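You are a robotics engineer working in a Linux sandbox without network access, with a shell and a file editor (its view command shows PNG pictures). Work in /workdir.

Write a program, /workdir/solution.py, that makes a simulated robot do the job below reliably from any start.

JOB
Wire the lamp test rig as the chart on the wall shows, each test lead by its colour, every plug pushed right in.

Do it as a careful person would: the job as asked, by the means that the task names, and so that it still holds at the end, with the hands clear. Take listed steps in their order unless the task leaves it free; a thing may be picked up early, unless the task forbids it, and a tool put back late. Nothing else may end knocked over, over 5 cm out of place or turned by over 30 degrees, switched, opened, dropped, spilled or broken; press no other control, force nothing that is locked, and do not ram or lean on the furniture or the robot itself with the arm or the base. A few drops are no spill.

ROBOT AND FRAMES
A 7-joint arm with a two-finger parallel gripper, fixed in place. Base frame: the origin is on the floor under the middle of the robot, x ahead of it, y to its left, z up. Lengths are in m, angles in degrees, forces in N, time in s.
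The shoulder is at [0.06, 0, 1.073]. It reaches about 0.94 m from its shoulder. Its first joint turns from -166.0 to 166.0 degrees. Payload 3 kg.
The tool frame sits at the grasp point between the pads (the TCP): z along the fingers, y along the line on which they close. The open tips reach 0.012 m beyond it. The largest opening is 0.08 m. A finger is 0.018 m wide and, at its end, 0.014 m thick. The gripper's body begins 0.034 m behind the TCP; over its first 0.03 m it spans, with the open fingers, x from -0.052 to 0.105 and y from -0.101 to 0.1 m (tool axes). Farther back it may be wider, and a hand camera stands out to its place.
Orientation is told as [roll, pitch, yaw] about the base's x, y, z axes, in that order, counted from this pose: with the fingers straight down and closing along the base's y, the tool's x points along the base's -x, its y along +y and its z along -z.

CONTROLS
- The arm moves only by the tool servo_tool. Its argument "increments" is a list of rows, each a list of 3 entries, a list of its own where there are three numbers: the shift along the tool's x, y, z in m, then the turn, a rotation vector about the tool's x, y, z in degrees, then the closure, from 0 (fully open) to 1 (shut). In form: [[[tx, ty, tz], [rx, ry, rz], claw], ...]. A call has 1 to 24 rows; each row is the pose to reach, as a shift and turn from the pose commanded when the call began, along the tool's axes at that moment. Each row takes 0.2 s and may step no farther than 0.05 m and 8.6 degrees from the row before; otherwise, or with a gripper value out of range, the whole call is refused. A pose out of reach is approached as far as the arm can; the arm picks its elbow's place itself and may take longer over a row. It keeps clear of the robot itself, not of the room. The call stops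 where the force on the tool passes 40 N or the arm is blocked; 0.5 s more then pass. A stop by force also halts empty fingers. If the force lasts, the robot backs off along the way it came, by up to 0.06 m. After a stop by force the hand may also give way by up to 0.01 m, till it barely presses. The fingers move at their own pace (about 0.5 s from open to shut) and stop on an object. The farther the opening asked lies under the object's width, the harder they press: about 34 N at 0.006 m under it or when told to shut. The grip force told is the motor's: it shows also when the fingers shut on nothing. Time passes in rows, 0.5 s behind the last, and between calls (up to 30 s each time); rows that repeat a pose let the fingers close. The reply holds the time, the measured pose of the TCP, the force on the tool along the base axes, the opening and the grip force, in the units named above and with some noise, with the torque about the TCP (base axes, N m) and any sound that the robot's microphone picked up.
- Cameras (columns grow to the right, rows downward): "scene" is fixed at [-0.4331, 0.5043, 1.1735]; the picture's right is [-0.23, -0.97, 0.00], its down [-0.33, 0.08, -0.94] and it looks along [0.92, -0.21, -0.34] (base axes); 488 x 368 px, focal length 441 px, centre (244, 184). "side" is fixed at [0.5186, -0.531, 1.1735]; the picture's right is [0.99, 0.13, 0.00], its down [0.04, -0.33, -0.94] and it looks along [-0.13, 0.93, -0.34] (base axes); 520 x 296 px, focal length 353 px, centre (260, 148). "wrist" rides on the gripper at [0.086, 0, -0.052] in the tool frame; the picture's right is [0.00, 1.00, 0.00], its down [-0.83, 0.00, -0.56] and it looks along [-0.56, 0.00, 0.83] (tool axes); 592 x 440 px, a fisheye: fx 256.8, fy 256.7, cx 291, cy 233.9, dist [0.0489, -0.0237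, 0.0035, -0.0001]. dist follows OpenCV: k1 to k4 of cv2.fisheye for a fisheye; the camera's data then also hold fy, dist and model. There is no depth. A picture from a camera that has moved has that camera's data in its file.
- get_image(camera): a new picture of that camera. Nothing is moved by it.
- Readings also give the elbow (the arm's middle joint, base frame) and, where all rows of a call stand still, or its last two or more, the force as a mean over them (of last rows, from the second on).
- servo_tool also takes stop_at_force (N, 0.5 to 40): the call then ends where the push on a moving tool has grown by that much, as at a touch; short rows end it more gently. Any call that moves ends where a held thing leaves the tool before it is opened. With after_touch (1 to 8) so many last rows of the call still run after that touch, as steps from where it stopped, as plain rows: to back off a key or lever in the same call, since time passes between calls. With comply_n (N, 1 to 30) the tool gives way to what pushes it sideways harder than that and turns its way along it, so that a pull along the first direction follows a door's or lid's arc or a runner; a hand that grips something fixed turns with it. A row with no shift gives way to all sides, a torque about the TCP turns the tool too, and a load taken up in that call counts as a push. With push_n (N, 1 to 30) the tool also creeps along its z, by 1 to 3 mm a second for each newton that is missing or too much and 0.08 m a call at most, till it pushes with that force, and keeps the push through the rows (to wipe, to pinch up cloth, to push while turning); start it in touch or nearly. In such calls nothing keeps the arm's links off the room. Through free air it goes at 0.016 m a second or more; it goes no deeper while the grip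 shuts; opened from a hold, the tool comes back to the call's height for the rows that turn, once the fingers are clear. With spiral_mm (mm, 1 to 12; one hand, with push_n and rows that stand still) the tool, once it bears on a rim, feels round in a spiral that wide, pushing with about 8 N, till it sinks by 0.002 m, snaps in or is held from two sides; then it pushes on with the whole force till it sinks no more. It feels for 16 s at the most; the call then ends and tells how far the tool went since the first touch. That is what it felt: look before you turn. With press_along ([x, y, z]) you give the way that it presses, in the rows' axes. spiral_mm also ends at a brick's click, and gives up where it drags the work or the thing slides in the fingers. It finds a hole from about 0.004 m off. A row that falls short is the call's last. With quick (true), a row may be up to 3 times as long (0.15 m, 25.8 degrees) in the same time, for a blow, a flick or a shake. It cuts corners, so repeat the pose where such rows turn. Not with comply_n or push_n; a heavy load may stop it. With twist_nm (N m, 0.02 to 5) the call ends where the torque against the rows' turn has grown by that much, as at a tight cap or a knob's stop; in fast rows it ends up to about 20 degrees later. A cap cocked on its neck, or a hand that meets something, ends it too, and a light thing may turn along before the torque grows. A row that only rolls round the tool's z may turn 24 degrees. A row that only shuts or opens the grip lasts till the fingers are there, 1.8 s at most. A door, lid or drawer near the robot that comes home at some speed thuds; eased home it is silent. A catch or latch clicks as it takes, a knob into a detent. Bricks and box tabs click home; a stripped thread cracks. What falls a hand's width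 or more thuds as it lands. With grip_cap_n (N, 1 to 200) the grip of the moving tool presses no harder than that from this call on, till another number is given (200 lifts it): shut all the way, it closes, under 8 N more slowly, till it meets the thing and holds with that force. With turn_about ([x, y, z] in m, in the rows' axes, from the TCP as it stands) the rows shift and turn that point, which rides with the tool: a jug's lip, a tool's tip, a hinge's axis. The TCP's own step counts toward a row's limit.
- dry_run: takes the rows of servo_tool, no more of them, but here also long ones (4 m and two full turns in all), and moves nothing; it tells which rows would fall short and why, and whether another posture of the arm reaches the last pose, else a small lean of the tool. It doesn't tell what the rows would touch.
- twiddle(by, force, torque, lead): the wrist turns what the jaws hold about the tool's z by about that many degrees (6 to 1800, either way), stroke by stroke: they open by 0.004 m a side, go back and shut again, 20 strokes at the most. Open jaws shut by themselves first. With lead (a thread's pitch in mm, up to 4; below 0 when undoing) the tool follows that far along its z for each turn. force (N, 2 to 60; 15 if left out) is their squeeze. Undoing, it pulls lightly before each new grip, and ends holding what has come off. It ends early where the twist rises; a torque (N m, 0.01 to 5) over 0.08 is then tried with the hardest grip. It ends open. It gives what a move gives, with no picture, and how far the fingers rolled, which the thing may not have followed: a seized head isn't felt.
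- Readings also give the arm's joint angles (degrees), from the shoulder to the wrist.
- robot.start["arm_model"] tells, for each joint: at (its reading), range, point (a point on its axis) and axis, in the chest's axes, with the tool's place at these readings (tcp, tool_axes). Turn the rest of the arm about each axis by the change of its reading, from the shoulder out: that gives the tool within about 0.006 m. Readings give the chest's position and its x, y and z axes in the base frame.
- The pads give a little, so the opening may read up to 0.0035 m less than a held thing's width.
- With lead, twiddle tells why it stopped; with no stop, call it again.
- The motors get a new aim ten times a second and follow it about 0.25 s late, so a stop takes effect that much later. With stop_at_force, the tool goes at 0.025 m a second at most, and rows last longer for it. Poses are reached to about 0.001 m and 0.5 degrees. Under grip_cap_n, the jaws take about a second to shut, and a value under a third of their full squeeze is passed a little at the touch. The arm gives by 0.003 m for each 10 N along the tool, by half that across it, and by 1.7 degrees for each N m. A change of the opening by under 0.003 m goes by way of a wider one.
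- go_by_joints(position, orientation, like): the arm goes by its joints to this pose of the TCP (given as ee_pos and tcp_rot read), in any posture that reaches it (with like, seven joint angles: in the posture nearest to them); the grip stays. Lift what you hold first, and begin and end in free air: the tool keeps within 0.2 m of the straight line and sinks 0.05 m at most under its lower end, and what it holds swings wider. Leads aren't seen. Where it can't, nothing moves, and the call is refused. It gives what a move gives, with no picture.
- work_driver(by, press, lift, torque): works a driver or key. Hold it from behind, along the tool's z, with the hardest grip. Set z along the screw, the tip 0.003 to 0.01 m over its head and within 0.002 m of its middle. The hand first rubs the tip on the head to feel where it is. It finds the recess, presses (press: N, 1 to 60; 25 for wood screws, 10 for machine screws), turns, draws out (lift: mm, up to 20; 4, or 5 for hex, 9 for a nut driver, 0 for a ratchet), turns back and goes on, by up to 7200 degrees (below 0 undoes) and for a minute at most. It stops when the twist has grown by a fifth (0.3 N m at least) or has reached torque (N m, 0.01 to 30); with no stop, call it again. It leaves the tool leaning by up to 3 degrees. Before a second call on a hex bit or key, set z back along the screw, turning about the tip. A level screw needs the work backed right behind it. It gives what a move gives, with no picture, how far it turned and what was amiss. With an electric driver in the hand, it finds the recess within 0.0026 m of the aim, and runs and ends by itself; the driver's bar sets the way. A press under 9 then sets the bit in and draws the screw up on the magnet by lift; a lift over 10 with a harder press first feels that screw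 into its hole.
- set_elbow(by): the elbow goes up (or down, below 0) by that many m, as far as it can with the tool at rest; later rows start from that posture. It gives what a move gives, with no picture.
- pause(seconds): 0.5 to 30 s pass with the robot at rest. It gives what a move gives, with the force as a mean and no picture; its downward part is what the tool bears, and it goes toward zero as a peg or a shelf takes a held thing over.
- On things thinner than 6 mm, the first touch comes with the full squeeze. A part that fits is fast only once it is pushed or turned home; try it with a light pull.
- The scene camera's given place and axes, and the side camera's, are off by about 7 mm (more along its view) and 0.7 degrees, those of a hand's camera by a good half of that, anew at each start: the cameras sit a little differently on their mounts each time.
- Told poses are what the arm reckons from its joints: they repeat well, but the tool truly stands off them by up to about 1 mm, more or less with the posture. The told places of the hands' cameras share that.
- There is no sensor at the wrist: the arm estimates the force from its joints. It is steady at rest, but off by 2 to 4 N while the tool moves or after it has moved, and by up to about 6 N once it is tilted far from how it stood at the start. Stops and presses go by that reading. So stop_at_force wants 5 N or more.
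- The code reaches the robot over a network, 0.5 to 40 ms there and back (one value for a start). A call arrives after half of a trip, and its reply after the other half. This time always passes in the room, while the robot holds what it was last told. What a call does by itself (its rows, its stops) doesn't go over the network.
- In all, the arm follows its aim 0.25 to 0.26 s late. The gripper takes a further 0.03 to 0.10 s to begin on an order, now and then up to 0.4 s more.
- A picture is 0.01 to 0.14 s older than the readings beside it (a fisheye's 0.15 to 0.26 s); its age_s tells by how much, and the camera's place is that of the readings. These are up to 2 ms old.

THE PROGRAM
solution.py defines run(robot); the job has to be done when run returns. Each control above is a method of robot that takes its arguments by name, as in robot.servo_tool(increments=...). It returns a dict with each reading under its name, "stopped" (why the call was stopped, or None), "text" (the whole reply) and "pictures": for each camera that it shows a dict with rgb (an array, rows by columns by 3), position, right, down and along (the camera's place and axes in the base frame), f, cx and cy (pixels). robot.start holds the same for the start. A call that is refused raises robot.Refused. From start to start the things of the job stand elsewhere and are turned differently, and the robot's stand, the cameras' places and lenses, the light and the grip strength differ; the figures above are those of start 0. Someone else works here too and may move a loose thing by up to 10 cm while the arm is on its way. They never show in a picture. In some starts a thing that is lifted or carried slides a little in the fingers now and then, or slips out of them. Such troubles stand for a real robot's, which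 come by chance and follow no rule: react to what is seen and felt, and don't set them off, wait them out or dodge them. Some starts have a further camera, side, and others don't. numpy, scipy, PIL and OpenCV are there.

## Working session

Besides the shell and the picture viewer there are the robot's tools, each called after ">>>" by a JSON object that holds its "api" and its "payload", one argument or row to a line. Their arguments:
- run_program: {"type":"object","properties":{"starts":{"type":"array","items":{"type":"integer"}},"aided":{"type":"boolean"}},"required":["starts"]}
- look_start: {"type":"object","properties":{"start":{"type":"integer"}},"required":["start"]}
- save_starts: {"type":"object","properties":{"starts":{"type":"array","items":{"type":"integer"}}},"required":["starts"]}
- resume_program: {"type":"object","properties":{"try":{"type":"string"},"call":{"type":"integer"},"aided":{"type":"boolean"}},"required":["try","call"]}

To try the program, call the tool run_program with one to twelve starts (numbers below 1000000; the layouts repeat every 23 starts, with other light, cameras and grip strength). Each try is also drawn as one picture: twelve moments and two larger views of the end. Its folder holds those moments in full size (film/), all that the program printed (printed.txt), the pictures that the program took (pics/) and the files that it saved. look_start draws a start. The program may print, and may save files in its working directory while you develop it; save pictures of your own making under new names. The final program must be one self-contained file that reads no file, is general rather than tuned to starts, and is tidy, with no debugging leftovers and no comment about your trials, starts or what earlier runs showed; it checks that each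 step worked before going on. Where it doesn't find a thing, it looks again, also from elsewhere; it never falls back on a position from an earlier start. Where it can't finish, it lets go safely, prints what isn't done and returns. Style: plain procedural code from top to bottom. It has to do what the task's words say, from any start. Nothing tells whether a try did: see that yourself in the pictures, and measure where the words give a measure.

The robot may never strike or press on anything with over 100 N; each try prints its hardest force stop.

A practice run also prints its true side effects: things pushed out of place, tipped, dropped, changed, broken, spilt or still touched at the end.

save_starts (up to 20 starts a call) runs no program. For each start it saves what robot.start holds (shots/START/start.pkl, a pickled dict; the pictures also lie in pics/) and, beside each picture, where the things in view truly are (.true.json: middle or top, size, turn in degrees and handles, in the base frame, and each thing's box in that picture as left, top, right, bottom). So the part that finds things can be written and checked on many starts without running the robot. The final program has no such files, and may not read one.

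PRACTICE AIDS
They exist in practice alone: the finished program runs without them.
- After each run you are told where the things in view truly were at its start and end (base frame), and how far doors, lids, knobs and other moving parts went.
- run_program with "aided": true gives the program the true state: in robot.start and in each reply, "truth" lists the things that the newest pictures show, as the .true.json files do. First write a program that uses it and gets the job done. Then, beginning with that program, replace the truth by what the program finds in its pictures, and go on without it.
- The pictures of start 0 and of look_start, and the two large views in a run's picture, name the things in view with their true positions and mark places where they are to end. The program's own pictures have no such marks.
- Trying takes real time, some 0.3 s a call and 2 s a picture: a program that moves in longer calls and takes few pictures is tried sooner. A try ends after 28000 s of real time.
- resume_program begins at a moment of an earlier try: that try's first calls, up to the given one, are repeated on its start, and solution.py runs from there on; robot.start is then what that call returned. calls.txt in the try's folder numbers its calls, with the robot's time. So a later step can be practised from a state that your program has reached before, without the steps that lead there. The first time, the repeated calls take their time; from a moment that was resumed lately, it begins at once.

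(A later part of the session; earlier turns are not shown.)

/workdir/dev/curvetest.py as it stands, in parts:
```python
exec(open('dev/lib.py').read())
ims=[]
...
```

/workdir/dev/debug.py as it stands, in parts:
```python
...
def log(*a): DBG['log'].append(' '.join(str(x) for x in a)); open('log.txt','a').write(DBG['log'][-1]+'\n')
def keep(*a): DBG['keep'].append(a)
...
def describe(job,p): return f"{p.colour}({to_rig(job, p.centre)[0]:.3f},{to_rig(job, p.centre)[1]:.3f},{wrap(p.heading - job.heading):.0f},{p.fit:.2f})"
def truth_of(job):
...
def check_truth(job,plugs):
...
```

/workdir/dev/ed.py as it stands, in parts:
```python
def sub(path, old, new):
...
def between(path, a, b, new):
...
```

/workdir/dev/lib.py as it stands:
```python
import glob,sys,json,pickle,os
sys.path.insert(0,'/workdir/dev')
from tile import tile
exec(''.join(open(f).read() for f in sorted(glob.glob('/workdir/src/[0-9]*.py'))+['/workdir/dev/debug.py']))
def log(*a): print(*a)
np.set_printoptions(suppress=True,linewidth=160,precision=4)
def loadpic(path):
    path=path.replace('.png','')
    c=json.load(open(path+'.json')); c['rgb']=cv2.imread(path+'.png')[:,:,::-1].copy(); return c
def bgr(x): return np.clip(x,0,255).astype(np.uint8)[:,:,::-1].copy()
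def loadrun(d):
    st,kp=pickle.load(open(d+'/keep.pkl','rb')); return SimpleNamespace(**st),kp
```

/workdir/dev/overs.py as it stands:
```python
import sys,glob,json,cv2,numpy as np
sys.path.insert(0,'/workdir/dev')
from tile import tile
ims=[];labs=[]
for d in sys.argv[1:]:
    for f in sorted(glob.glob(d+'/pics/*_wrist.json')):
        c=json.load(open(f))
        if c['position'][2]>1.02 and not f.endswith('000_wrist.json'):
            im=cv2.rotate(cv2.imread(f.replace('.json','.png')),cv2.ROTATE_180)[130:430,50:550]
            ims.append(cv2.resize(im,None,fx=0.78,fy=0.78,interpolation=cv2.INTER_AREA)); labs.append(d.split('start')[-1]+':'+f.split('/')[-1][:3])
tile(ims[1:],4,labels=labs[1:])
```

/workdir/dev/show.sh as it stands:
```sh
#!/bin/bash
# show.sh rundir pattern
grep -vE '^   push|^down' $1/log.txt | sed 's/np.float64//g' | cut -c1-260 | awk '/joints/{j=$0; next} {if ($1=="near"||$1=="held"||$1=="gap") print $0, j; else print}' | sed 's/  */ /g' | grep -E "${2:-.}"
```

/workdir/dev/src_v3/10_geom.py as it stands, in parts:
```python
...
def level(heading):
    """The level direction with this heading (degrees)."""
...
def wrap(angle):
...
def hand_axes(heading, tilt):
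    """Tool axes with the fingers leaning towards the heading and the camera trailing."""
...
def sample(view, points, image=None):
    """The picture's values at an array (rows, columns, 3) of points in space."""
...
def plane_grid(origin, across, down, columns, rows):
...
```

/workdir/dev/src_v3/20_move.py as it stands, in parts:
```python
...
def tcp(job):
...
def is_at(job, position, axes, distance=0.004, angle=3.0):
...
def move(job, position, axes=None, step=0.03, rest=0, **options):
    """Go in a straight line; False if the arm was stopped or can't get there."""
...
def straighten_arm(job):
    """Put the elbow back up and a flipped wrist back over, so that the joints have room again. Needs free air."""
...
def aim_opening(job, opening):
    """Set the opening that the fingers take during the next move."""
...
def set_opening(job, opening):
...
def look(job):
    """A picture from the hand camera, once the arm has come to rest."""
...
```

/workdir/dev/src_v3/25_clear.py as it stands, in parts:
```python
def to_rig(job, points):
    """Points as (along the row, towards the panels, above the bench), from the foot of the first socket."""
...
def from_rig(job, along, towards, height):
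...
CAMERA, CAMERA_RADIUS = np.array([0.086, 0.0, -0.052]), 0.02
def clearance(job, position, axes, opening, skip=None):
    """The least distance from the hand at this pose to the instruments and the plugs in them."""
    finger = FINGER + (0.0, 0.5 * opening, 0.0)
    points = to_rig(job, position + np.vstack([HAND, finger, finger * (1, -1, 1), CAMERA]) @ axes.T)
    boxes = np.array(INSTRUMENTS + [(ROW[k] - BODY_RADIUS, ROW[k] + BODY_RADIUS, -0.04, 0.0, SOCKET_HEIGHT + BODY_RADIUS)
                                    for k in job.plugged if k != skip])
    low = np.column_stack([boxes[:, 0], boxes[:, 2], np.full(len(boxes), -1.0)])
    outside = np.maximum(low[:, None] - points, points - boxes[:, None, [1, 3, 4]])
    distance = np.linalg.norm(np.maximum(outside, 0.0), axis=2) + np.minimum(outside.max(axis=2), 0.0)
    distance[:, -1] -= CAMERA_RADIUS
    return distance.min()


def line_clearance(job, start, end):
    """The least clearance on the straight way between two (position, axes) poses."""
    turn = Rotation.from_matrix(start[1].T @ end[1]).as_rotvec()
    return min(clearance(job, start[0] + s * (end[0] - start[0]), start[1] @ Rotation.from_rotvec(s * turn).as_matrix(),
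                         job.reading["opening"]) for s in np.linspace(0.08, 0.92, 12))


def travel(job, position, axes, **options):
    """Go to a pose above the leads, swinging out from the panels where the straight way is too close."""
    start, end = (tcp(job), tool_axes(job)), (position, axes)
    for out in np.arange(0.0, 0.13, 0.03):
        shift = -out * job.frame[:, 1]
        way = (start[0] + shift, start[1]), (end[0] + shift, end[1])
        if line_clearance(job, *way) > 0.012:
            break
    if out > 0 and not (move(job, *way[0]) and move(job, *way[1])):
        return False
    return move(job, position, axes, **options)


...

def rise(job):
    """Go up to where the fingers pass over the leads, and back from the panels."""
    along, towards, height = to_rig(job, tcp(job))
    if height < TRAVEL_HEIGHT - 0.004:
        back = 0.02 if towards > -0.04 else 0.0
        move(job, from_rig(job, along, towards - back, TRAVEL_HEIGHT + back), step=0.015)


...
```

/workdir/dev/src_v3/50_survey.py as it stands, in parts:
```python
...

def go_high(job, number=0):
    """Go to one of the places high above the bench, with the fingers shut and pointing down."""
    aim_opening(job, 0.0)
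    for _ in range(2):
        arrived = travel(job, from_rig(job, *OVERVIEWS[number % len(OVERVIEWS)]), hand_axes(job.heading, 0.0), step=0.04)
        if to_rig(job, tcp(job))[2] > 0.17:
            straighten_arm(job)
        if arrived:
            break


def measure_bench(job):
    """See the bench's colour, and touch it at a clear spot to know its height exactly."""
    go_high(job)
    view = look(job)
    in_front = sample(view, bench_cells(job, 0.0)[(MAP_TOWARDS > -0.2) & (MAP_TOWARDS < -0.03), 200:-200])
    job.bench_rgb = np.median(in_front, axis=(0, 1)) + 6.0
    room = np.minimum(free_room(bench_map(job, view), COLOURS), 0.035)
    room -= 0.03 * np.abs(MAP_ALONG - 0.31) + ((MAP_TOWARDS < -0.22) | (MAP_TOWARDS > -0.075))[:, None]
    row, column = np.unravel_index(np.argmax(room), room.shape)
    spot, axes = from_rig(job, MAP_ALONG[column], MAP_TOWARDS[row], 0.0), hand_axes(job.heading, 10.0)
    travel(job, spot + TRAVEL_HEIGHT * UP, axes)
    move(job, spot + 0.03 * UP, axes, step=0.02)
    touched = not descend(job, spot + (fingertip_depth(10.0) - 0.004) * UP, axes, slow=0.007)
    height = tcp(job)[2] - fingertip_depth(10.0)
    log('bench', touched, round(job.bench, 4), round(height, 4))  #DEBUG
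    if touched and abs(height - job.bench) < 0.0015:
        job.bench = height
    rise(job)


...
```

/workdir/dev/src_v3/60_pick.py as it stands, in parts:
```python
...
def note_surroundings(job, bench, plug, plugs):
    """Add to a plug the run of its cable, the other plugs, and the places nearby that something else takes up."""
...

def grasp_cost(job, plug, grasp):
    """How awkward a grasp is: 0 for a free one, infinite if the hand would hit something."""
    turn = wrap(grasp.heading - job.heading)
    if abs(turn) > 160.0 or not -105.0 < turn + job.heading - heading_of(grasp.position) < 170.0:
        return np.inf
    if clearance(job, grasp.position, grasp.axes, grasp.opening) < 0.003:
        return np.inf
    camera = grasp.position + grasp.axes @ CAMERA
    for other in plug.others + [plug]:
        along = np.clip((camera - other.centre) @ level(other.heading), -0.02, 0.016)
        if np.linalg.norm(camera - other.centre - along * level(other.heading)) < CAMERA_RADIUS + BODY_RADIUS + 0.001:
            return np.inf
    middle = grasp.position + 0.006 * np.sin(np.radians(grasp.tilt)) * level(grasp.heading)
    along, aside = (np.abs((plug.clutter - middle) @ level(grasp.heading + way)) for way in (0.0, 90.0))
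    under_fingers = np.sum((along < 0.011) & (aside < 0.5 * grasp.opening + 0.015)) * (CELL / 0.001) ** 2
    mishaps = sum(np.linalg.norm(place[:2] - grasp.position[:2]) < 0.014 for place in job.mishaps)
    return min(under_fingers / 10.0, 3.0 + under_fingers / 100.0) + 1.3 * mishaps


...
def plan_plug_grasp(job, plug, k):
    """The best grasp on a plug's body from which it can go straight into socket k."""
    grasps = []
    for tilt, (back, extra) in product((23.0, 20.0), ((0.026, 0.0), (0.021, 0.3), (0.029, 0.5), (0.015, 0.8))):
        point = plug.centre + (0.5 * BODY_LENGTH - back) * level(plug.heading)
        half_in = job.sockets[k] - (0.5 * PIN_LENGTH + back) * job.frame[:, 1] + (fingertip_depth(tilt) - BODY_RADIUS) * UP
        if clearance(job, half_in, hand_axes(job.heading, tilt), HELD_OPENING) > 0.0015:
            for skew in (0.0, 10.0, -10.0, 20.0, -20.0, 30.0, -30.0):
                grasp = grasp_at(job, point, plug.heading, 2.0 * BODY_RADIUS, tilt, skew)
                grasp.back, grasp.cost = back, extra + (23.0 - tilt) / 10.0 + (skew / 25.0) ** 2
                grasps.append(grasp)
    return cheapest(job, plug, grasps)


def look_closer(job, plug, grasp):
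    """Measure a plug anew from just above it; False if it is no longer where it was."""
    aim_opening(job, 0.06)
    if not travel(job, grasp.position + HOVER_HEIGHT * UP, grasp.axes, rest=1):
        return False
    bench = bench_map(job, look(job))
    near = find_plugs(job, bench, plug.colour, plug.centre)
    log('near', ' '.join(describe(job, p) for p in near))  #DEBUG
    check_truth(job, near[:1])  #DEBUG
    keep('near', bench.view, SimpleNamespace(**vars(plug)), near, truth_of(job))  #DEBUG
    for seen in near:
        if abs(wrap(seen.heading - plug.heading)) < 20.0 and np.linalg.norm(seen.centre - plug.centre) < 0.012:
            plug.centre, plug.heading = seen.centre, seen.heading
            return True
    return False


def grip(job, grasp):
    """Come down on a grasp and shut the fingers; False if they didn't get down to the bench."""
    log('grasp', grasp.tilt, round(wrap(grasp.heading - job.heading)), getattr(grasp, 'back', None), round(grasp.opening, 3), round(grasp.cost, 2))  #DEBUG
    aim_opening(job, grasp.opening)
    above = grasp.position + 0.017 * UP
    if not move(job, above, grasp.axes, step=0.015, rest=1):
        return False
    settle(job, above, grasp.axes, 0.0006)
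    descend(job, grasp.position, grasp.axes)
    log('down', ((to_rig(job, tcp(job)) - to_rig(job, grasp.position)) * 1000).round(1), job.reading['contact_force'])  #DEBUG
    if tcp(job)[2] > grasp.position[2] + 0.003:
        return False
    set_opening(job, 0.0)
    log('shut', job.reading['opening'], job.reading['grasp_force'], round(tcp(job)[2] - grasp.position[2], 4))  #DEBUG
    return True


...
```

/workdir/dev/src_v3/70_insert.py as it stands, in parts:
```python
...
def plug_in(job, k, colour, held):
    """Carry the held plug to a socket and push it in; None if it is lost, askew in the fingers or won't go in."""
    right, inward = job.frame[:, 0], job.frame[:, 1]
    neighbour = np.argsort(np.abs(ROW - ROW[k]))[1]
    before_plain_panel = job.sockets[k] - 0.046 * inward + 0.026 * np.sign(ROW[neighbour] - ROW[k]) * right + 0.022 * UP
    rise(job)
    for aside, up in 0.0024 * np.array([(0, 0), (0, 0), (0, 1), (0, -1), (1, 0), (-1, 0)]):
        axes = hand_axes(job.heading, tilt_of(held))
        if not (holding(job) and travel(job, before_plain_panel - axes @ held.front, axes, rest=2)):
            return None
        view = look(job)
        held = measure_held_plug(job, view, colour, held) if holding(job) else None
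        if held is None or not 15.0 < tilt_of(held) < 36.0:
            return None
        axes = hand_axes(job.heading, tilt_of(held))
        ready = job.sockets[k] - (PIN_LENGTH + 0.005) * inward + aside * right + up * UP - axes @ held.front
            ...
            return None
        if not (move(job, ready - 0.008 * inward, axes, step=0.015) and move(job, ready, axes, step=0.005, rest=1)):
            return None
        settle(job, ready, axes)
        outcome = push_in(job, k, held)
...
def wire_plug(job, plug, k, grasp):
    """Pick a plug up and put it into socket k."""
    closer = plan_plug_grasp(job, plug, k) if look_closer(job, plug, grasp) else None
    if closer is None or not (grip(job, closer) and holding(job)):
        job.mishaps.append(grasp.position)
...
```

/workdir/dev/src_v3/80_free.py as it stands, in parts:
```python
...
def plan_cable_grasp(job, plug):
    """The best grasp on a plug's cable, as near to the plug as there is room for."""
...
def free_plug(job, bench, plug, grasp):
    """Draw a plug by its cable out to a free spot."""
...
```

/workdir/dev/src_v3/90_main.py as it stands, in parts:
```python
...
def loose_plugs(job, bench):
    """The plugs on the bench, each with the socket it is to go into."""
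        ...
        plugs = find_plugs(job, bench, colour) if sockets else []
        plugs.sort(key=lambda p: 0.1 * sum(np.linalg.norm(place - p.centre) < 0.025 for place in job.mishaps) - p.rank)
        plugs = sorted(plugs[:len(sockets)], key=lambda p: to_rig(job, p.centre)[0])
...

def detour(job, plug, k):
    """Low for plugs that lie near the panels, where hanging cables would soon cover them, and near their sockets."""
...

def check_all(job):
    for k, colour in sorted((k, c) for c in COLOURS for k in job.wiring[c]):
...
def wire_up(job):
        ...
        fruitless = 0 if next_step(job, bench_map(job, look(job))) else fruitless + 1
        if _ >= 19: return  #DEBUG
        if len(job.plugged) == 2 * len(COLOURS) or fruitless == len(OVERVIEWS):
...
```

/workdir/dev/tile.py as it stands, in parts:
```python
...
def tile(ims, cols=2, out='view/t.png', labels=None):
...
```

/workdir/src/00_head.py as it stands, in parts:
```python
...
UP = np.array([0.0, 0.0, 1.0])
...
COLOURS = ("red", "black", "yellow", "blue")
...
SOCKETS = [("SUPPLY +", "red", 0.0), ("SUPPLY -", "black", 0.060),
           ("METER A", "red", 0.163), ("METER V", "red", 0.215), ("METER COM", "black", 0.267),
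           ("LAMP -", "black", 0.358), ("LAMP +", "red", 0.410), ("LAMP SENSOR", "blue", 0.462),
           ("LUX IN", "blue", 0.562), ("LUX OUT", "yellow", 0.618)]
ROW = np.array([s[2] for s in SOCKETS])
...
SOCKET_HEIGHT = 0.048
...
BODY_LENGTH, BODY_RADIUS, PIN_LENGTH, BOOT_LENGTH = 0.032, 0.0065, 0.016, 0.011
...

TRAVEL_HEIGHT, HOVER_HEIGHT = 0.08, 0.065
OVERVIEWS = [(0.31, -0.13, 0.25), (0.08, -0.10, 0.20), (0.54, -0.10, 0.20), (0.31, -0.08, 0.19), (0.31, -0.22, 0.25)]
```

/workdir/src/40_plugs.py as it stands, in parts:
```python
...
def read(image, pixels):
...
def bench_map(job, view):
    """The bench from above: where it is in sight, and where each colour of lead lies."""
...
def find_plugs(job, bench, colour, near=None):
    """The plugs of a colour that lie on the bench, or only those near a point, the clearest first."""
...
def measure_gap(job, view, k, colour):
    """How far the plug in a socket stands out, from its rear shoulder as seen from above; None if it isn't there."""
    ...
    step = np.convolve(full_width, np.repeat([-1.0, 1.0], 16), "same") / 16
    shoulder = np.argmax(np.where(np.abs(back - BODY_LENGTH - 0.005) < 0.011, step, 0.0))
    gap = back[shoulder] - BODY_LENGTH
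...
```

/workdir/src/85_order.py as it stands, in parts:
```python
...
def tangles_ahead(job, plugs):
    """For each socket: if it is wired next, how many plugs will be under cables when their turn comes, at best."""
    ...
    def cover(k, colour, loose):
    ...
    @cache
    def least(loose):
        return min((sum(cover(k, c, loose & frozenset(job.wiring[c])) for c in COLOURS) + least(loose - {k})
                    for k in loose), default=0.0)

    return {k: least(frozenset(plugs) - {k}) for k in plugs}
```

View /workdir/view/t.png

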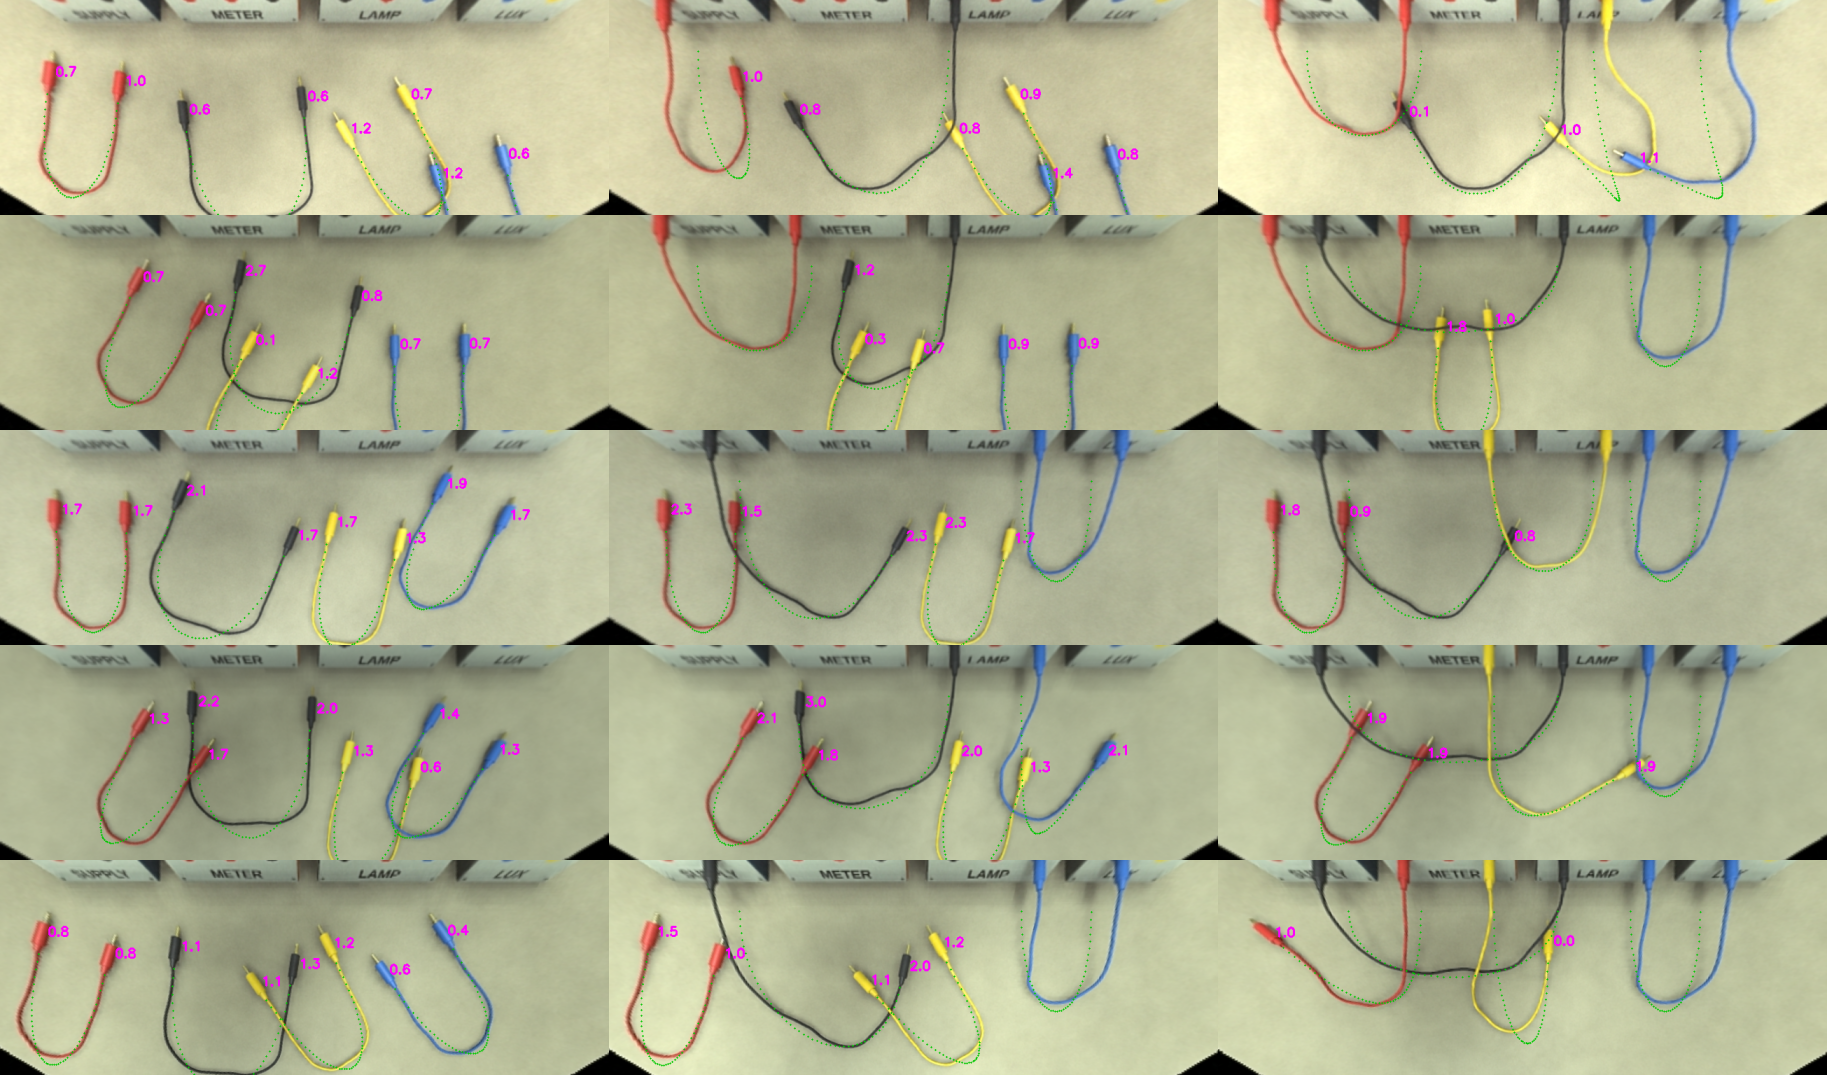

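```bash
cd /workdir && python3 - <<'E'
exec(open('dev/ed.py').read())
sub('src/00_head.py','TRAVEL_HEIGHT, HOVER_HEIGHT = 0.08, 0.065','TRAVEL_HEIGHT, HOVER_HEIGHT, REACH = 0.08, 0.065, 0.84\nSNAG_FORCE = 12.0')
# order
sub('src/85_order.py','''    @cache
    def least(loose):
        return min((sum(cover(k, c, loose & frozenset(job.wiring[c])) for c in COLOURS) + least(loose - {k})
                    for k in loose), default=0.0)

    return {k: least(frozenset(plugs) - {k}) for k in plugs}
''','''    @cache
    def tangles(k, loose):
        now = sum(cover(k, colour, loose & frozenset(job.wiring[colour])) for colour in COLOURS)
        return now + min((tangles(after, loose - {k}) for after in loose - {k}), default=0.0)

    return {k: tangles(k, frozenset(plugs)) for k in plugs}
''')
# clearance and travel
sub('src/25_clear.py','-0.04, 0.0, SOCKET_HEIGHT + BODY_RADIUS','-0.06, 0.0, SOCKET_HEIGHT + BODY_RADIUS')
sub('src/25_clear.py','''    return min(clearance(job, start[0] + s * (end[0] - start[0]), start[1] @ Rotation.from_rotvec(s * turn).as_matrix(),
                         job.reading["opening"]) for s in np.linspace(0.08, 0.92, 12))''','''    opening = max(job.reading["opening"], 0.08 * (1.0 - job.claw))
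    return min(clearance(job, start[0] + s * (end[0] - start[0]), start[1] @ Rotation.from_rotvec(s * turn).as_matrix(), opening)
               for s in np.linspace(0.08, 0.92, 12))''')
sub('src/25_clear.py','move(job, *way[0]) and move(job, *way[1])','move(job, *way[0], **options) and move(job, *way[1], **options)')
between('src/25_clear.py','def rise(job)',None,'''def rise(job, **options):
    """Go up to where the fingers pass over the leads, and back from the panels."""
    along, towards, height = to_rig(job, tcp(job))
    back = 0.02 if towards > -0.04 else 0.0
    return height > TRAVEL_HEIGHT - 0.004 or move(job, from_rig(job, along, towards - back, TRAVEL_HEIGHT + back), step=0.015, **options)


def let_go(job):
    """Open the fingers a little, rise clear, then open wide so that no cable stays between them."""
    set_opening(job, min(max(0.024, job.reading["opening"] + 0.008), 0.08))
    rise(job)
    aim_opening(job, 0.06)


def go_high(job, number=0):
    """Go to one of the places high above the bench, with the fingers pointing down and the arm in an easy posture."""
    position, axes = from_rig(job, *OVERVIEWS[number % len(OVERVIEWS)]), hand_axes(job.heading, 0.0)
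    if not travel(job, position, axes, step=0.04):
        travel(job, position, hand_axes(job.heading, 25.0), step=0.04)
    if to_rig(job, tcp(job))[2] > 0.17:
        straighten_arm(job)
    if not is_at(job, position, axes):
        travel(job, position, axes, step=0.04)


def look_down(job, along, towards):
    """A picture from straight above a place on the bench, or as near to that as the hand can get."""
    position, axes = from_rig(job, along, min(towards + CAMERA[0], -0.01), 0.175), hand_axes(job.heading, 0.0)
    position[:2] *= min(1.0, REACH / np.linalg.norm(position[:2]))
    if not travel(job, position, axes):
        go_high(job)
        travel(job, position, axes)
    return look(job)


''')
between('src/50_survey.py','def go_high','def measure_bench','')
# gap
sub('src/40_plugs.py','< 0.011, step, 0.0))','< 0.011, step, -2.0))')
sub('src/70_insert.py','''        aim_opening(job, 0.0)
        travel(job, from_rig(job, ROW[k], -0.01, 0.175), hand_axes(job.heading, 0.0), rest=1)
        gap = measure_gap(job, look(job), k, colour)
''','''        gap = measure_gap(job, look_down(job, ROW[k], 0.0), k, colour)
''')
# carrying
sub('src/70_insert.py','''    rise(job)
    for aside, up''','''    if not rise(job, stop_at_force=SNAG_FORCE):
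        return None
    for aside, up''')
sub('src/70_insert.py','axes, rest=2)):','axes, stop_at_force=SNAG_FORCE)):')
sub('src/70_insert.py','''        if not (move(job, ready - 0.008 * inward, axes, step=0.015) and move(job, ready, axes, step=0.005, rest=1)):
''','''        if not all(move(job, ready - back * inward, axes, step=0.005, rest=1, stop_at_force=SNAG_FORCE) for back in (0.008, 0.0)):
''')
sub('src/70_insert.py','None if it is lost, askew in the fingers or won\'t go in','None if it is lost, snagged, askew or won\'t go in')
# picking
sub('src/60_pick.py','''    grasps = []
    for tilt, (back, extra)''','''    along, aside = ((plug.clutter - plug.centre) @ level(plug.heading + way) for way in (0.0, 90.0))
    crossed = min(np.sum((along > -0.005) & (along < 0.034) & (np.abs(aside) < 0.015)) / 8.0, 2.5)
    grasps = []
    for tilt, (back, extra)''')
sub('src/60_pick.py','back, extra + (23.0','back, crossed + extra + (23.0')
between('src/60_pick.py','def look_closer','def grip','''def find_again(job, bench, plug):
    """Measure a plug anew in another picture; False if it is no longer where it was."""
    near = find_plugs(job, bench, plug.colour, plug.centre)
    log('near', ' '.join(describe(job, p) for p in near))  #DEBUG
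    check_truth(job, near[:1])  #DEBUG
    keep('near', bench.view, SimpleNamespace(**vars(plug)), near, truth_of(job))  #DEBUG
    for seen in near:
        if abs(wrap(seen.heading - plug.heading)) < 20.0 and np.linalg.norm(seen.centre - plug.centre) < 0.012:
            plug.centre, plug.heading = seen.centre, seen.heading
            return True
    return False


''')
sub('src/70_insert.py','''    closer = plan_plug_grasp(job, plug, k) if look_closer(job, plug, grasp) else None
''','''    aim_opening(job, 0.06)
    in_place = travel(job, grasp.position + HOVER_HEIGHT * UP, grasp.axes) and find_again(job, bench_map(job, look(job)), plug)
    closer = plan_plug_grasp(job, plug, k) if in_place else None
''')
between('src/90_main.py','def detour','def check_all','''def choose_plug(job, pairs):
    """The plug to take next, and its socket: one that is easy to grip and whose cable won't bury the others."""
    tangles = tangles_ahead(job, {k: plug for plug, k in pairs})

    def trouble(pair):
        plug, k = pair
        grasp = plan_plug_grasp(job, plug, k)
        along, towards, _ = to_rig(job, plug.centre)
        return (2.0 * tangles[k] + 0.5 * min(grasp.cost if grasp else np.inf, 3.0) + abs(along - ROW[k]) - 2.0 * towards
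                + 1.5 * mishaps_near(job, plug.centre, 0.025))

    return min(pairs, key=trouble)


def next_step(job, overview):
    """Wire the handiest plug or, if it can't be gripped where it lies, free it; False if no plug is in sight."""
    pairs = loose_plugs(job, overview)
    if not pairs:
        return False
    plug, k = choose_plug(job, pairs)
    bench = bench_map(job, look_down(job, *to_rig(job, plug.centre - 0.02 * level(plug.heading))[:2]))
    direct = by_cable = None
    if find_again(job, bench, plug):
        note_surroundings(job, bench, plug, plug.others)
        direct, by_cable = plan_plug_grasp(job, plug, k), plan_cable_grasp(job, plug)
    keep('down', bench.view, SimpleNamespace(**vars(plug)), direct, by_cable)  #DEBUG
    if by_cable and (direct is None or by_cable.cost + 1.5 < direct.cost):
        log('== free', plug.colour, round(by_cable.cost, 2), direct and round(direct.cost, 2), job.reading['time_s'])  #DEBUG
        free_plug(job, overview, plug, by_cable)
    elif direct:
        log('== next', plug.colour, SOCKETS[k][0], round(direct.cost, 2), job.reading['time_s'])  #DEBUG
        wire_plug(job, plug, k, direct)
    else:
        log('== none', plug.colour, job.reading['time_s'])  #DEBUG
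        job.mishaps.append(plug.centre)
    return True


''')
sub('src/90_main.py','0.1 * sum(np.linalg.norm(place - p.centre) < 0.025 for place in job.mishaps) - p.rank','0.1 * mishaps_near(job, p.centre, 0.025) - p.rank')
sub('src/60_pick.py','''    mishaps = sum(np.linalg.norm(place[:2] - grasp.position[:2]) < 0.014 for place in job.mishaps)
    return min(under_fingers / 10.0, 3.0 + under_fingers / 100.0) + 1.3 * mishaps
''','''    return min(under_fingers / 10.0, 3.0 + under_fingers / 100.0) + 1.3 * mishaps_near(job, grasp.position, 0.014)
''')
sub('src/60_pick.py','def grasp_cost','''def mishaps_near(job, point, radius):
    return sum(np.linalg.norm(place[:2] - point[:2]) < radius for place in job.mishaps)


def grasp_cost''')
sub('src/90_main.py','if _ >= 19: return','if _ >= 23: return')
E
grep -n "def on_plane" -r src; grep -c on_plane src/*.py | grep -v ':0'; ./build.sh
```

```text
src/10_geom.py:64:def on_plane(view, pixels, point, normal):
src/10_geom.py:1
```

>>> {"api": "run_program", "payload": {
  "starts": [24,25,28,29,30,31],
  "aided": true
}}

```text
start 24: the program ran to its end; ended at 706 s after 538 calls; force stops 0; side effects: none; picture: runs/015_start24/film.png
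truly, at the start (base frame, m): red test lead middle [0.176, 0.368, 0.743]; red test plug middle [0.214, 0.483, 0.747], turned -43.0 degrees; red test plug middle [0.289, 0.419, 0.747], turned -43.0 degrees; black test lead middle [0.24, 0.421, 0.742]; black test plug middle [0.268, 0.567, 0.746], turned -46.0 degrees; black test plug middle [0.387, 0.446, 0.746], turned -46.0 degrees; yellow test lead middle [0.335, 0.283, 0.742]; yellow test plug middle [0.44, 0.345, 0.746], turned -84.0 degrees; yellow test plug middle [0.451, 0.246, 0.746], turned -84.0 degrees; blue test lead middle [0.589, 0.084, 0.742]; blue test plug middle [0.629, 0.2, 0.746], turned -43.0 degrees; blue test plug middle [0.702, 0.131, 0.746], turned -43.0 degrees
truly, at the end (base frame, m): red test lead middle [0.244, 0.498, 0.764]; red test plug middle [0.259, 0.627, 0.788], turned -45.0 degrees; red test plug middle [0.375, 0.512, 0.788], turned -45.0 degrees; black test lead middle [0.337, 0.413, 0.762]; black test plug middle [0.302, 0.585, 0.788], turned -45.0 degrees; black test plug middle [0.513, 0.374, 0.788], turned -45.0 degrees; yellow test lead middle [0.424, 0.314, 0.763]; yellow test plug middle [0.448, 0.438, 0.788], turned -45.0 degrees; yellow test plug middle [0.549, 0.337, 0.788], turned -45.0 degrees; blue test lead middle [0.544, 0.19, 0.764]; blue test plug middle [0.586, 0.3, 0.788], turned -45.0 degrees; blue test plug middle [0.657, 0.23, 0.788], turned -44.0 degrees
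plugged 8 picks 8 frees 7 helds 8 gaps 18 short 2 outcomes phhhhhhp

start 25: the program ran to its end; ended at 573 s after 419 calls; force stops 0; side effects: none; picture: runs/015_start25/film.png
truly, at the start (base frame, m): red test lead middle [0.261, 0.446, 0.742]; red test plug middle [0.32, 0.553, 0.746], turned -53.0 degrees; red test plug middle [0.38, 0.473, 0.746], turned -53.0 degrees; black test lead middle [0.405, 0.232, 0.742]; black test plug middle [0.414, 0.38, 0.746], turned -38.0 degrees; black test plug middle [0.547, 0.275, 0.746], turned -38.0 degrees; yellow test lead middle [0.573, 0.08, 0.742]; yellow test plug middle [0.554, 0.201, 0.746], turned -15.0 degrees; yellow test plug middle [0.651, 0.175, 0.746], turned -15.0 degrees; blue test lead middle [0.595, -0.058, 0.735]; blue test plug middle [0.604, 0.064, 0.747], turned -28.0 degrees; blue test plug middle [0.69, 0.016, 0.746], turned -29.0 degrees
truly, at the end (base frame, m): red test lead middle [0.386, 0.424, 0.764]; red test plug middle [0.401, 0.556, 0.788], turned -45.0 degrees; red test plug middle [0.516, 0.441, 0.788], turned -45.0 degrees; black test lead middle [0.482, 0.339, 0.76]; black test plug middle [0.443, 0.514, 0.788], turned -45.0 degrees; black test plug middle [0.654, 0.303, 0.788], turned -45.0 degrees; yellow test lead middle [0.565, 0.243, 0.763]; yellow test plug middle [0.59, 0.368, 0.788], turned -45.0 degrees; yellow test plug middle [0.691, 0.267, 0.788], turned -45.0 degrees; blue test lead middle [0.694, 0.111, 0.765]; blue test plug middle [0.728, 0.23, 0.788], turned -45.0 degrees; blue test plug middle [0.798, 0.159, 0.788], turned -45.0 degrees
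plugged 8 picks 8 frees 2 helds 8 gaps 18 short 0 outcomes hphhhhph

start 28: the program ran to its end; ended at 566 s after 427 calls; force stops 0; side effects: none; picture: runs/015_start28/film.png
truly, at the start (base frame, m): red test lead middle [0.13, 0.498, 0.742]; red test plug middle [0.207, 0.593, 0.746], turned -63.0 degrees; red test plug middle [0.252, 0.504, 0.746], turned -63.0 degrees; black test lead middle [0.277, 0.305, 0.742]; black test plug middle [0.325, 0.446, 0.746], turned -53.0 degrees; black test plug middle [0.427, 0.309, 0.746], turned -54.0 degrees; yellow test lead middle [0.394, 0.207, 0.743]; yellow test plug middle [0.366, 0.332, 0.747], turned -10.0 degrees; yellow test plug middle [0.479, 0.298, 0.746], turned -18.0 degrees; blue test lead middle [0.537, 0.096, 0.742]; blue test plug middle [0.508, 0.214, 0.746], turned -10.0 degrees; blue test plug middle [0.606, 0.197, 0.746], turned -10.0 degrees
truly, at the end (base frame, m): red test lead middle [0.281, 0.459, 0.764]; red test plug middle [0.295, 0.592, 0.788], turned -45.0 degrees; red test plug middle [0.41, 0.477, 0.788], turned -45.0 degrees; black test lead middle [0.376, 0.375, 0.76]; black test plug middle [0.337, 0.549, 0.788], turned -45.0 degrees; black test plug middle [0.548, 0.339, 0.788], turned -45.0 degrees; yellow test lead middle [0.46, 0.277, 0.764]; yellow test plug middle [0.484, 0.403, 0.788], turned -45.0 degrees; yellow test plug middle [0.585, 0.302, 0.788], turned -45.0 degrees; blue test lead middle [0.582, 0.152, 0.764]; blue test plug middle [0.621, 0.265, 0.788], turned -45.0 degrees; blue test plug middle [0.692, 0.194, 0.788], turned -45.0 degrees
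plugged 8 picks 8 frees 1 helds 8 gaps 19 short 0 outcomes hhhhhppp

start 29: the program ran to its end; ended at 598 s after 450 calls; force stops 0; side effects: none; picture: runs/015_start29/film.png
truly, at the start (base frame, m): red test lead middle [0.327, 0.39, 0.742]; red test plug middle [0.419, 0.47, 0.746], turned -73.0 degrees; red test plug middle [0.448, 0.375, 0.746], turned -73.0 degrees; black test lead middle [0.471, 0.24, 0.742]; black test plug middle [0.528, 0.377, 0.746], turned -57.0 degrees; black test plug middle [0.62, 0.234, 0.746], turned -57.0 degrees; yellow test lead middle [0.376, 0.215, 0.742]; yellow test plug middle [0.469, 0.294, 0.747], turned -73.0 degrees; yellow test plug middle [0.497, 0.199, 0.747], turned -74.0 degrees; blue test lead middle [0.566, 0.033, 0.742]; blue test plug middle [0.608, 0.148, 0.746], turned -44.0 degrees; blue test plug middle [0.679, 0.079, 0.746], turned -44.0 degrees
truly, at the end (base frame, m): red test lead middle [0.384, 0.427, 0.764]; red test plug middle [0.401, 0.556, 0.788], turned -45.0 degrees; red test plug middle [0.516, 0.441, 0.788], turned -44.0 degrees; black test lead middle [0.476, 0.34, 0.766]; black test plug middle [0.443, 0.514, 0.788], turned -45.0 degrees; black test plug middle [0.654, 0.303, 0.788], turned -45.0 degrees; yellow test lead middle [0.565, 0.243, 0.763]; yellow test plug middle [0.59, 0.368, 0.788], turned -45.0 degrees; yellow test plug middle [0.691, 0.266, 0.788], turned -45.0 degrees; blue test lead middle [0.688, 0.116, 0.764]; blue test plug middle [0.728, 0.23, 0.788], turned -45.0 degrees; blue test plug middle [0.798, 0.159, 0.788], turned -45.0 degrees
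plugged 8 picks 8 frees 3 helds 8 gaps 18 short 0 outcomes phhhhhph

start 30: the program ran to its end; ended at 667 s after 506 calls; force stops 0; side effects: none; picture: runs/015_start30/film.png
truly, at the start (base frame, m): red test lead middle [0.306, 0.532, 0.742]; red test plug middle [0.353, 0.645, 0.746], turned -46.0 degrees; red test plug middle [0.422, 0.572, 0.746], turned -46.0 degrees; black test lead middle [0.42, 0.41, 0.742]; black test plug middle [0.5, 0.536, 0.746], turned -68.0 degrees; black test plug middle [0.565, 0.379, 0.746], turned -68.0 degrees; yellow test lead middle [0.55, 0.251, 0.742]; yellow test plug middle [0.618, 0.353, 0.746], turned -58.0 degrees; yellow test plug middle [0.671, 0.268, 0.746], turned -58.0 degrees; blue test lead middle [0.679, 0.196, 0.742]; blue test plug middle [0.769, 0.279, 0.746], turned -71.0 degrees; blue test plug middle [0.801, 0.185, 0.746], turned -71.0 degrees
truly, at the end (base frame, m): red test lead middle [0.421, 0.531, 0.763]; red test plug middle [0.436, 0.662, 0.788], turned -45.0 degrees; red test plug middle [0.551, 0.547, 0.788], turned -45.0 degrees; black test lead middle [0.52, 0.447, 0.769]; black test plug middle [0.479, 0.62, 0.788], turned -45.0 degrees; black test plug middle [0.689, 0.409, 0.788], turned -45.0 degrees; yellow test lead middle [0.607, 0.348, 0.769]; yellow test plug middle [0.625, 0.474, 0.788], turned -45.0 degrees; yellow test plug middle [0.726, 0.373, 0.788], turned -45.0 degrees; blue test lead middle [0.725, 0.221, 0.764]; blue test plug middle [0.763, 0.336, 0.788], turned -45.0 degrees; blue test plug middle [0.834, 0.265, 0.788], turned -45.0 degrees
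plugged 8 picks 8 frees 4 helds 8 gaps 18 short 0 outcomes hhhphhhp

start 31: the program ran to its end; ended at 570 s after 429 calls; force stops 0; side effects: none; picture: runs/015_start31/film.png
truly, at the start (base frame, m): red test lead middle [0.281, 0.415, 0.743]; red test plug middle [0.378, 0.49, 0.746], turned -76.0 degrees; red test plug middle [0.401, 0.393, 0.747], turned -78.0 degrees; black test lead middle [0.41, 0.315, 0.742]; black test plug middle [0.443, 0.46, 0.746], turned -48.0 degrees; black test plug middle [0.557, 0.334, 0.746], turned -48.0 degrees; yellow test lead middle [0.481, 0.152, 0.742]; yellow test plug middle [0.551, 0.253, 0.746], turned -59.0 degrees; yellow test plug middle [0.603, 0.167, 0.746], turned -58.0 degrees; blue test lead middle [0.58, 0.125, 0.743]; blue test plug middle [0.676, 0.201, 0.746], turned -76.0 degrees; blue test plug middle [0.701, 0.104, 0.746], turned -76.0 degrees
truly, at the end (base frame, m): red test lead middle [0.35, 0.461, 0.764]; red test plug middle [0.366, 0.592, 0.788], turned -45.0 degrees; red test plug middle [0.481, 0.477, 0.788], turned -45.0 degrees; black test lead middle [0.444, 0.378, 0.76]; black test plug middle [0.408, 0.549, 0.788], turned -45.0 degrees; black test plug middle [0.619, 0.339, 0.788], turned -45.0 degrees; yellow test lead middle [0.543, 0.269, 0.764]; yellow test plug middle [0.554, 0.403, 0.788], turned -45.0 degrees; yellow test plug middle [0.655, 0.302, 0.788], turned -44.0 degrees; blue test lead middle [0.635, 0.181, 0.768]; blue test plug middle [0.692, 0.265, 0.788], turned -45.0 degrees; blue test plug middle [0.763, 0.194, 0.788], turned -44.0 degrees
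plugged 8 picks 9 frees 0 helds 9 gaps 19 short 0 outcomes pphhdhphh
```

```bash
cd /workdir; for s in 24 30 31; do echo "-- $s"; dev/show.sh runs/015_start$s '==|SHORT|^free|outcome down' | cut -c1-100 | tr '\n' ';'; echo; done; python3 dev/overs.py runs/015_start24
```

```text
-- 24
 SHORT [(0.035), (21.949)] [0.3704, 0.3054, 1.0042] [0.2, -21.9, 46.0] [134.8, -8.0, -84.5, 127.0, 1; SHORT [(0.035), (21.842)] [0.3704, 0.3049, 1.004] [0.2, -21.8, 45.9] [134.8, -8.1, -84.6, 127.0, 16;== next black SUPPLY - 0.0 69.6;== next blue LAMP SENSOR 0.0 134.7;== next yellow METER COM 0.0 185.9;== next blue LUX IN 0.16 236.4;== next red METER A 0.0 284.4;== next yellow LAMP + 0.0 334.5;== free black 0.07 None 383.6;free [ 0.219 -0.086 0.014] [ 0.198 -0.111 0.005] 0.032 False;== next black LAMP - 0.0 409.1;== free red 0.91 7.04 461.3;free [ 0.15 -0.162 0.014] [ 0.188 -0.166 0.005] 0.092 False;== free red 0.07 4.12 488.3;free [ 0.156 -0.108 0.014] [ 0.198 -0.111 0.005] 0.032 False;== free red 0.91 4.96 515.7;free [ 0.212 -0.157 0.014] [ 0.173 -0.166 0.005] 0.092 False;== free red 0.21 6.13 542.8;free [ 0.169 -0.115 0.014] [ 0.208 -0.121 0.005] 0.042 False;== free red 1.05 5.92 570.4;free [ 0.248 -0.162 0.014] [ 0.173 -0.181 0.005] 0.102 False;== free red 0.77 2.96 598.7;free [ 0.166 -0.158 0.014] [ 0.128 -0.161 0.005] 0.082 False;== next red SUPPLY + 0.0 626.5;
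-- 30
== next blue LUX IN 0.0 60.4;== next yellow METER COM 0.0 106.6;== next red METER A 0.0 157.4;== next red SUPPLY + 0.0 211.9;== next black LAMP - 0.3 277.1;== next yellow LAMP + 0.64 328.0;== free blue 0.35 None 376.3;free [ 0.488 -0.1 0.014] [ 0.523 -0.136 0.005] 0.052 False;== next blue LAMP SENSOR 0.0 404.9;== none black 455.0;== none black 462.9;== none black 470.8;== free black 0.92 4.31 478.3;free [ 0.326 -0.168 0.014] [ 0.328 -0.126 0.005] 0.032 False;== none black 508.1;== none black 515.0;== none black 522.0;== free black 0.77 None 529.6;free [ 0.166 -0.132 0.014] [ 0.193 -0.161 0.005] 0.082 False;== free black 0.07 6.6 556.1;free [ 0.178 -0.113 0.014] [ 0.213 -0.131 0.005] 0.032 False;== next black SUPPLY - 0.0 581.1;
-- 31
== next red SUPPLY + 0.0 62.3;== next black SUPPLY - 0.0 125.3;== next red METER A 0.0 193.5;== next black LAMP - 0.0 245.1;== next blue LUX IN 0.0 294.1;outcome down;== next blue LAMP SENSOR 0.0 332.9;== next yellow METER COM 0.0 381.1;== next yellow LAMP + 0.1 450.3;== next blue LUX IN 0.16 500.8;
```

View /workdir/view/t.png

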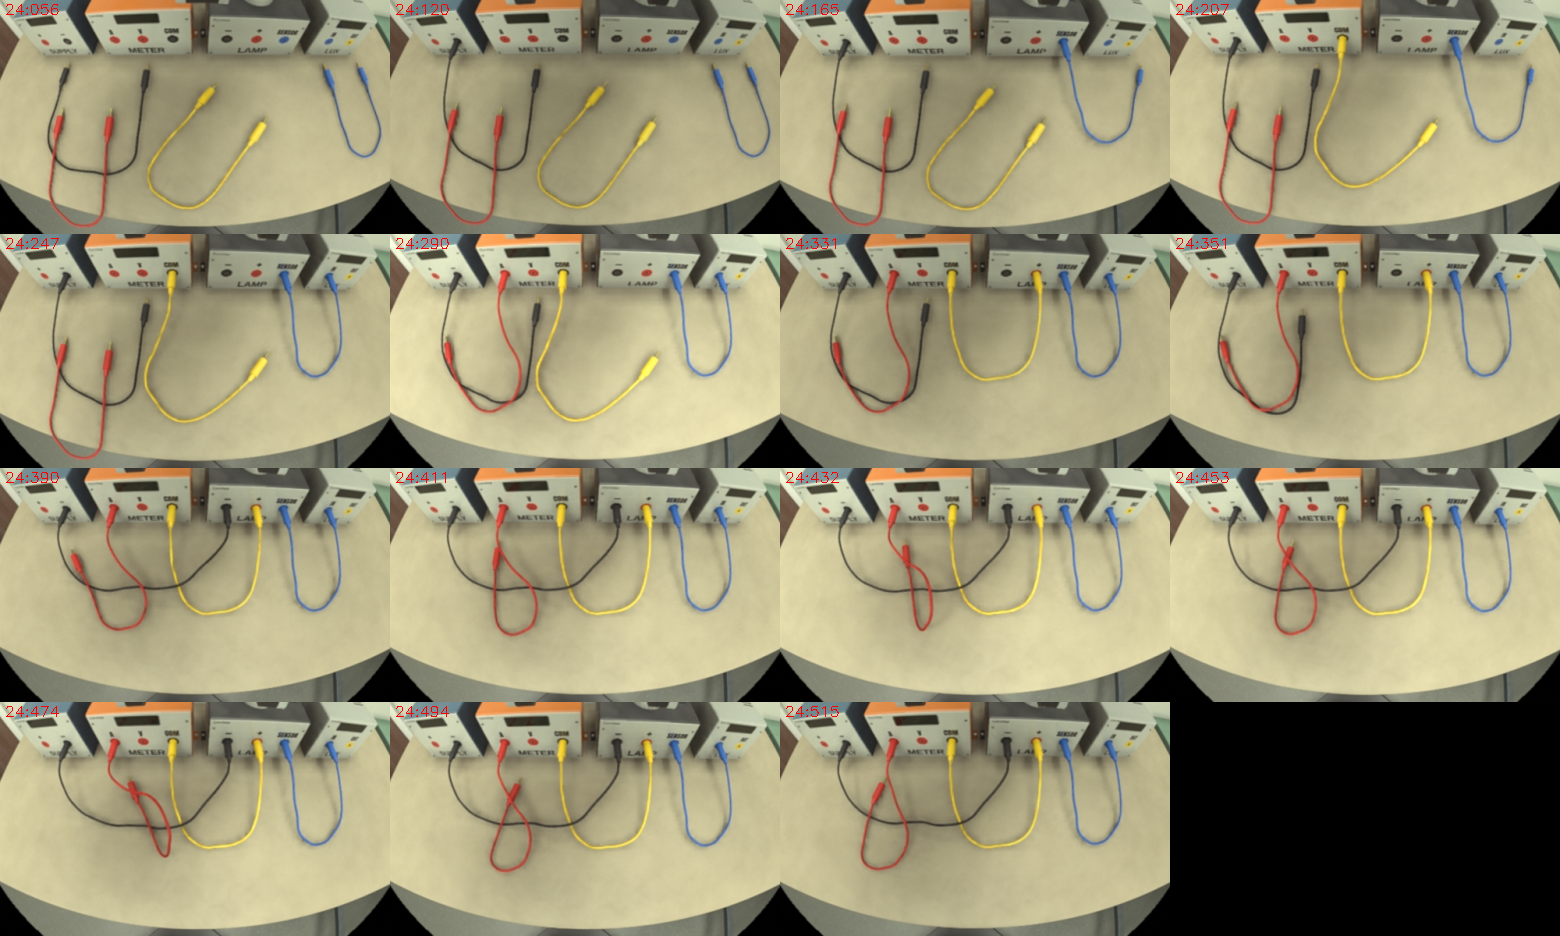

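```bash
cd /workdir && grep -B4 -E '== none|== free black' runs/015_start30/log.txt | grep -E '^(near|loose|==)' | cut -c1-120; awk '/== next blue LUX IN/{c++} c==1' runs/015_start31/log.txt | sed 's/np.float64//g' | cut -c1-170 | head -14; cat > dev/downs.py <<'E'
exec(open('dev/lib.py').read())
ims=[]
for d,sel in eval(sys.argv[1]):
    job,kp=loadrun(d)
    O=[k for k in kp if k[0]=='down']
    for i in sel:
        _,view,plug,direct,cable=O[i]
        S=2; g=np.arange(-100,100)*0.0005*1.6
        o=np.r_[plug.centre[:2],job.bench+0.005]
        im=bgr(1.2*sample(view,plane_grid(o,job.frame[:,0],-job.frame[:,1],g,g)))
        im=cv2.resize(im,None,fx=S,fy=S)
        P=lambda p:tuple(int(v) for v in ((np.array([(p-o)@job.frame[:,0],-(p-o)@job.frame[:,1]])/0.0008+100)*S))
        for p in plug.clutter[::3]: cv2.circle(im,P(p),0,(255,0,255),-1)
        for p,_ in plug.trace: cv2.circle(im,P(p),1,(0,255,0),-1)
        cv2.arrowedLine(im,P(plug.centre-0.016*level(plug.heading)),P(plug.centre+0.016*level(plug.heading)),(255,255,255),1)
        for gr,c in ((direct,(0,255,0)),(cable,(255,255,0))):
            if gr:
                for s in (-1,1):
                    q=[gr.position+0.006*np.sin(np.radians(gr.tilt))*level(gr.heading)+a*level(gr.heading)+s*(gr.opening/2+b)*level(gr.heading+90) for a,b in ((-.009,0),(.009,0),(.009,.014),(-.009,.014))]
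                    cv2.polylines(im,[np.array([P(x) for x in q])],True,c,1)
        cv2.putText(im,'%s:%d %s %s'%(d[-2:],i,direct and round(direct.cost,1),cable and round(cable.cost,1)),(4,14),0,0.5,(0,0,255),1)
        ims.append(im)
tile(ims,4)
E
python3 dev/downs.py "[('runs/015_start30',[6,8,11,12,15,16]),('runs/015_start24',[6,8])]"
```

```text
loose black(0.131,-0.059,177,0.68)
near black(0.134,-0.059,15,0.85)
== none black 455.0
loose black(0.130,-0.059,178,0.69)
near black(0.134,-0.059,15,0.84)
== none black 462.9
loose black(0.151,-0.097,13,0.46)
near black(0.135,-0.062,16,0.62)
== none black 470.8
loose black(0.298,-0.175,100,0.47)
near black(0.295,-0.175,98,0.41) black(0.283,-0.187,110,0.34)
== free black 0.92 4.31 478.3
loose black(0.362,-0.139,166,0.54)
near black(0.361,-0.143,-40,0.44) black(0.359,-0.115,-177,0.30)
== none black 508.1
loose black(0.130,-0.057,-178,0.64)
near black(0.134,-0.057,23,0.84)
== none black 515.0
loose black(0.153,-0.085,18,0.51)
near black(0.134,-0.057,23,0.84)
== none black 522.0
loose black(0.135,-0.059,26,0.67)
near black(0.134,-0.057,23,0.83)
== free black 0.77 None 529.6
loose black(0.171,-0.082,15,0.89)
near black(0.170,-0.082,15,0.86)
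== free black 0.07 6.6 556.1
== next blue LUX IN 0.0 294.1
   joints [ -6  34  11 122 -34   2  22]
near blue(0.577,-0.124,-31,0.71)
   err along -1.6 side 0.0 z 0.5 yaw -0
grasp 23.0 -31 0.026 0.02 0.0
down [ 0.3  0.6 -0.4] [-1.8, 0.2, 1.3]
shut 0.0119 22.7 -0.0004
   joints [-28  49  37 106 -34  18 -18]
held blue [-0.2 -1.6 13.2 -0.   0.4] 0.41 tilt 9.9
outcome down
   POSTURE [-12   2  45 129  -2  49 -10] [-12   2  45 129  -2  49 -10] [-12   2  45 129  -2  49 -10] 327.2
   joints [-12   2  45 129  -2  49 -10]
loose yellow(0.369,-0.125,-14,0.86) yellow(0.466,-0.148,-14,0.85) blue(0.492,-0.072,-28,0.89) blue(0.577,-0.121,-29,0.89)
   joints [ -6  39  32  92 -24  56 -10]
```

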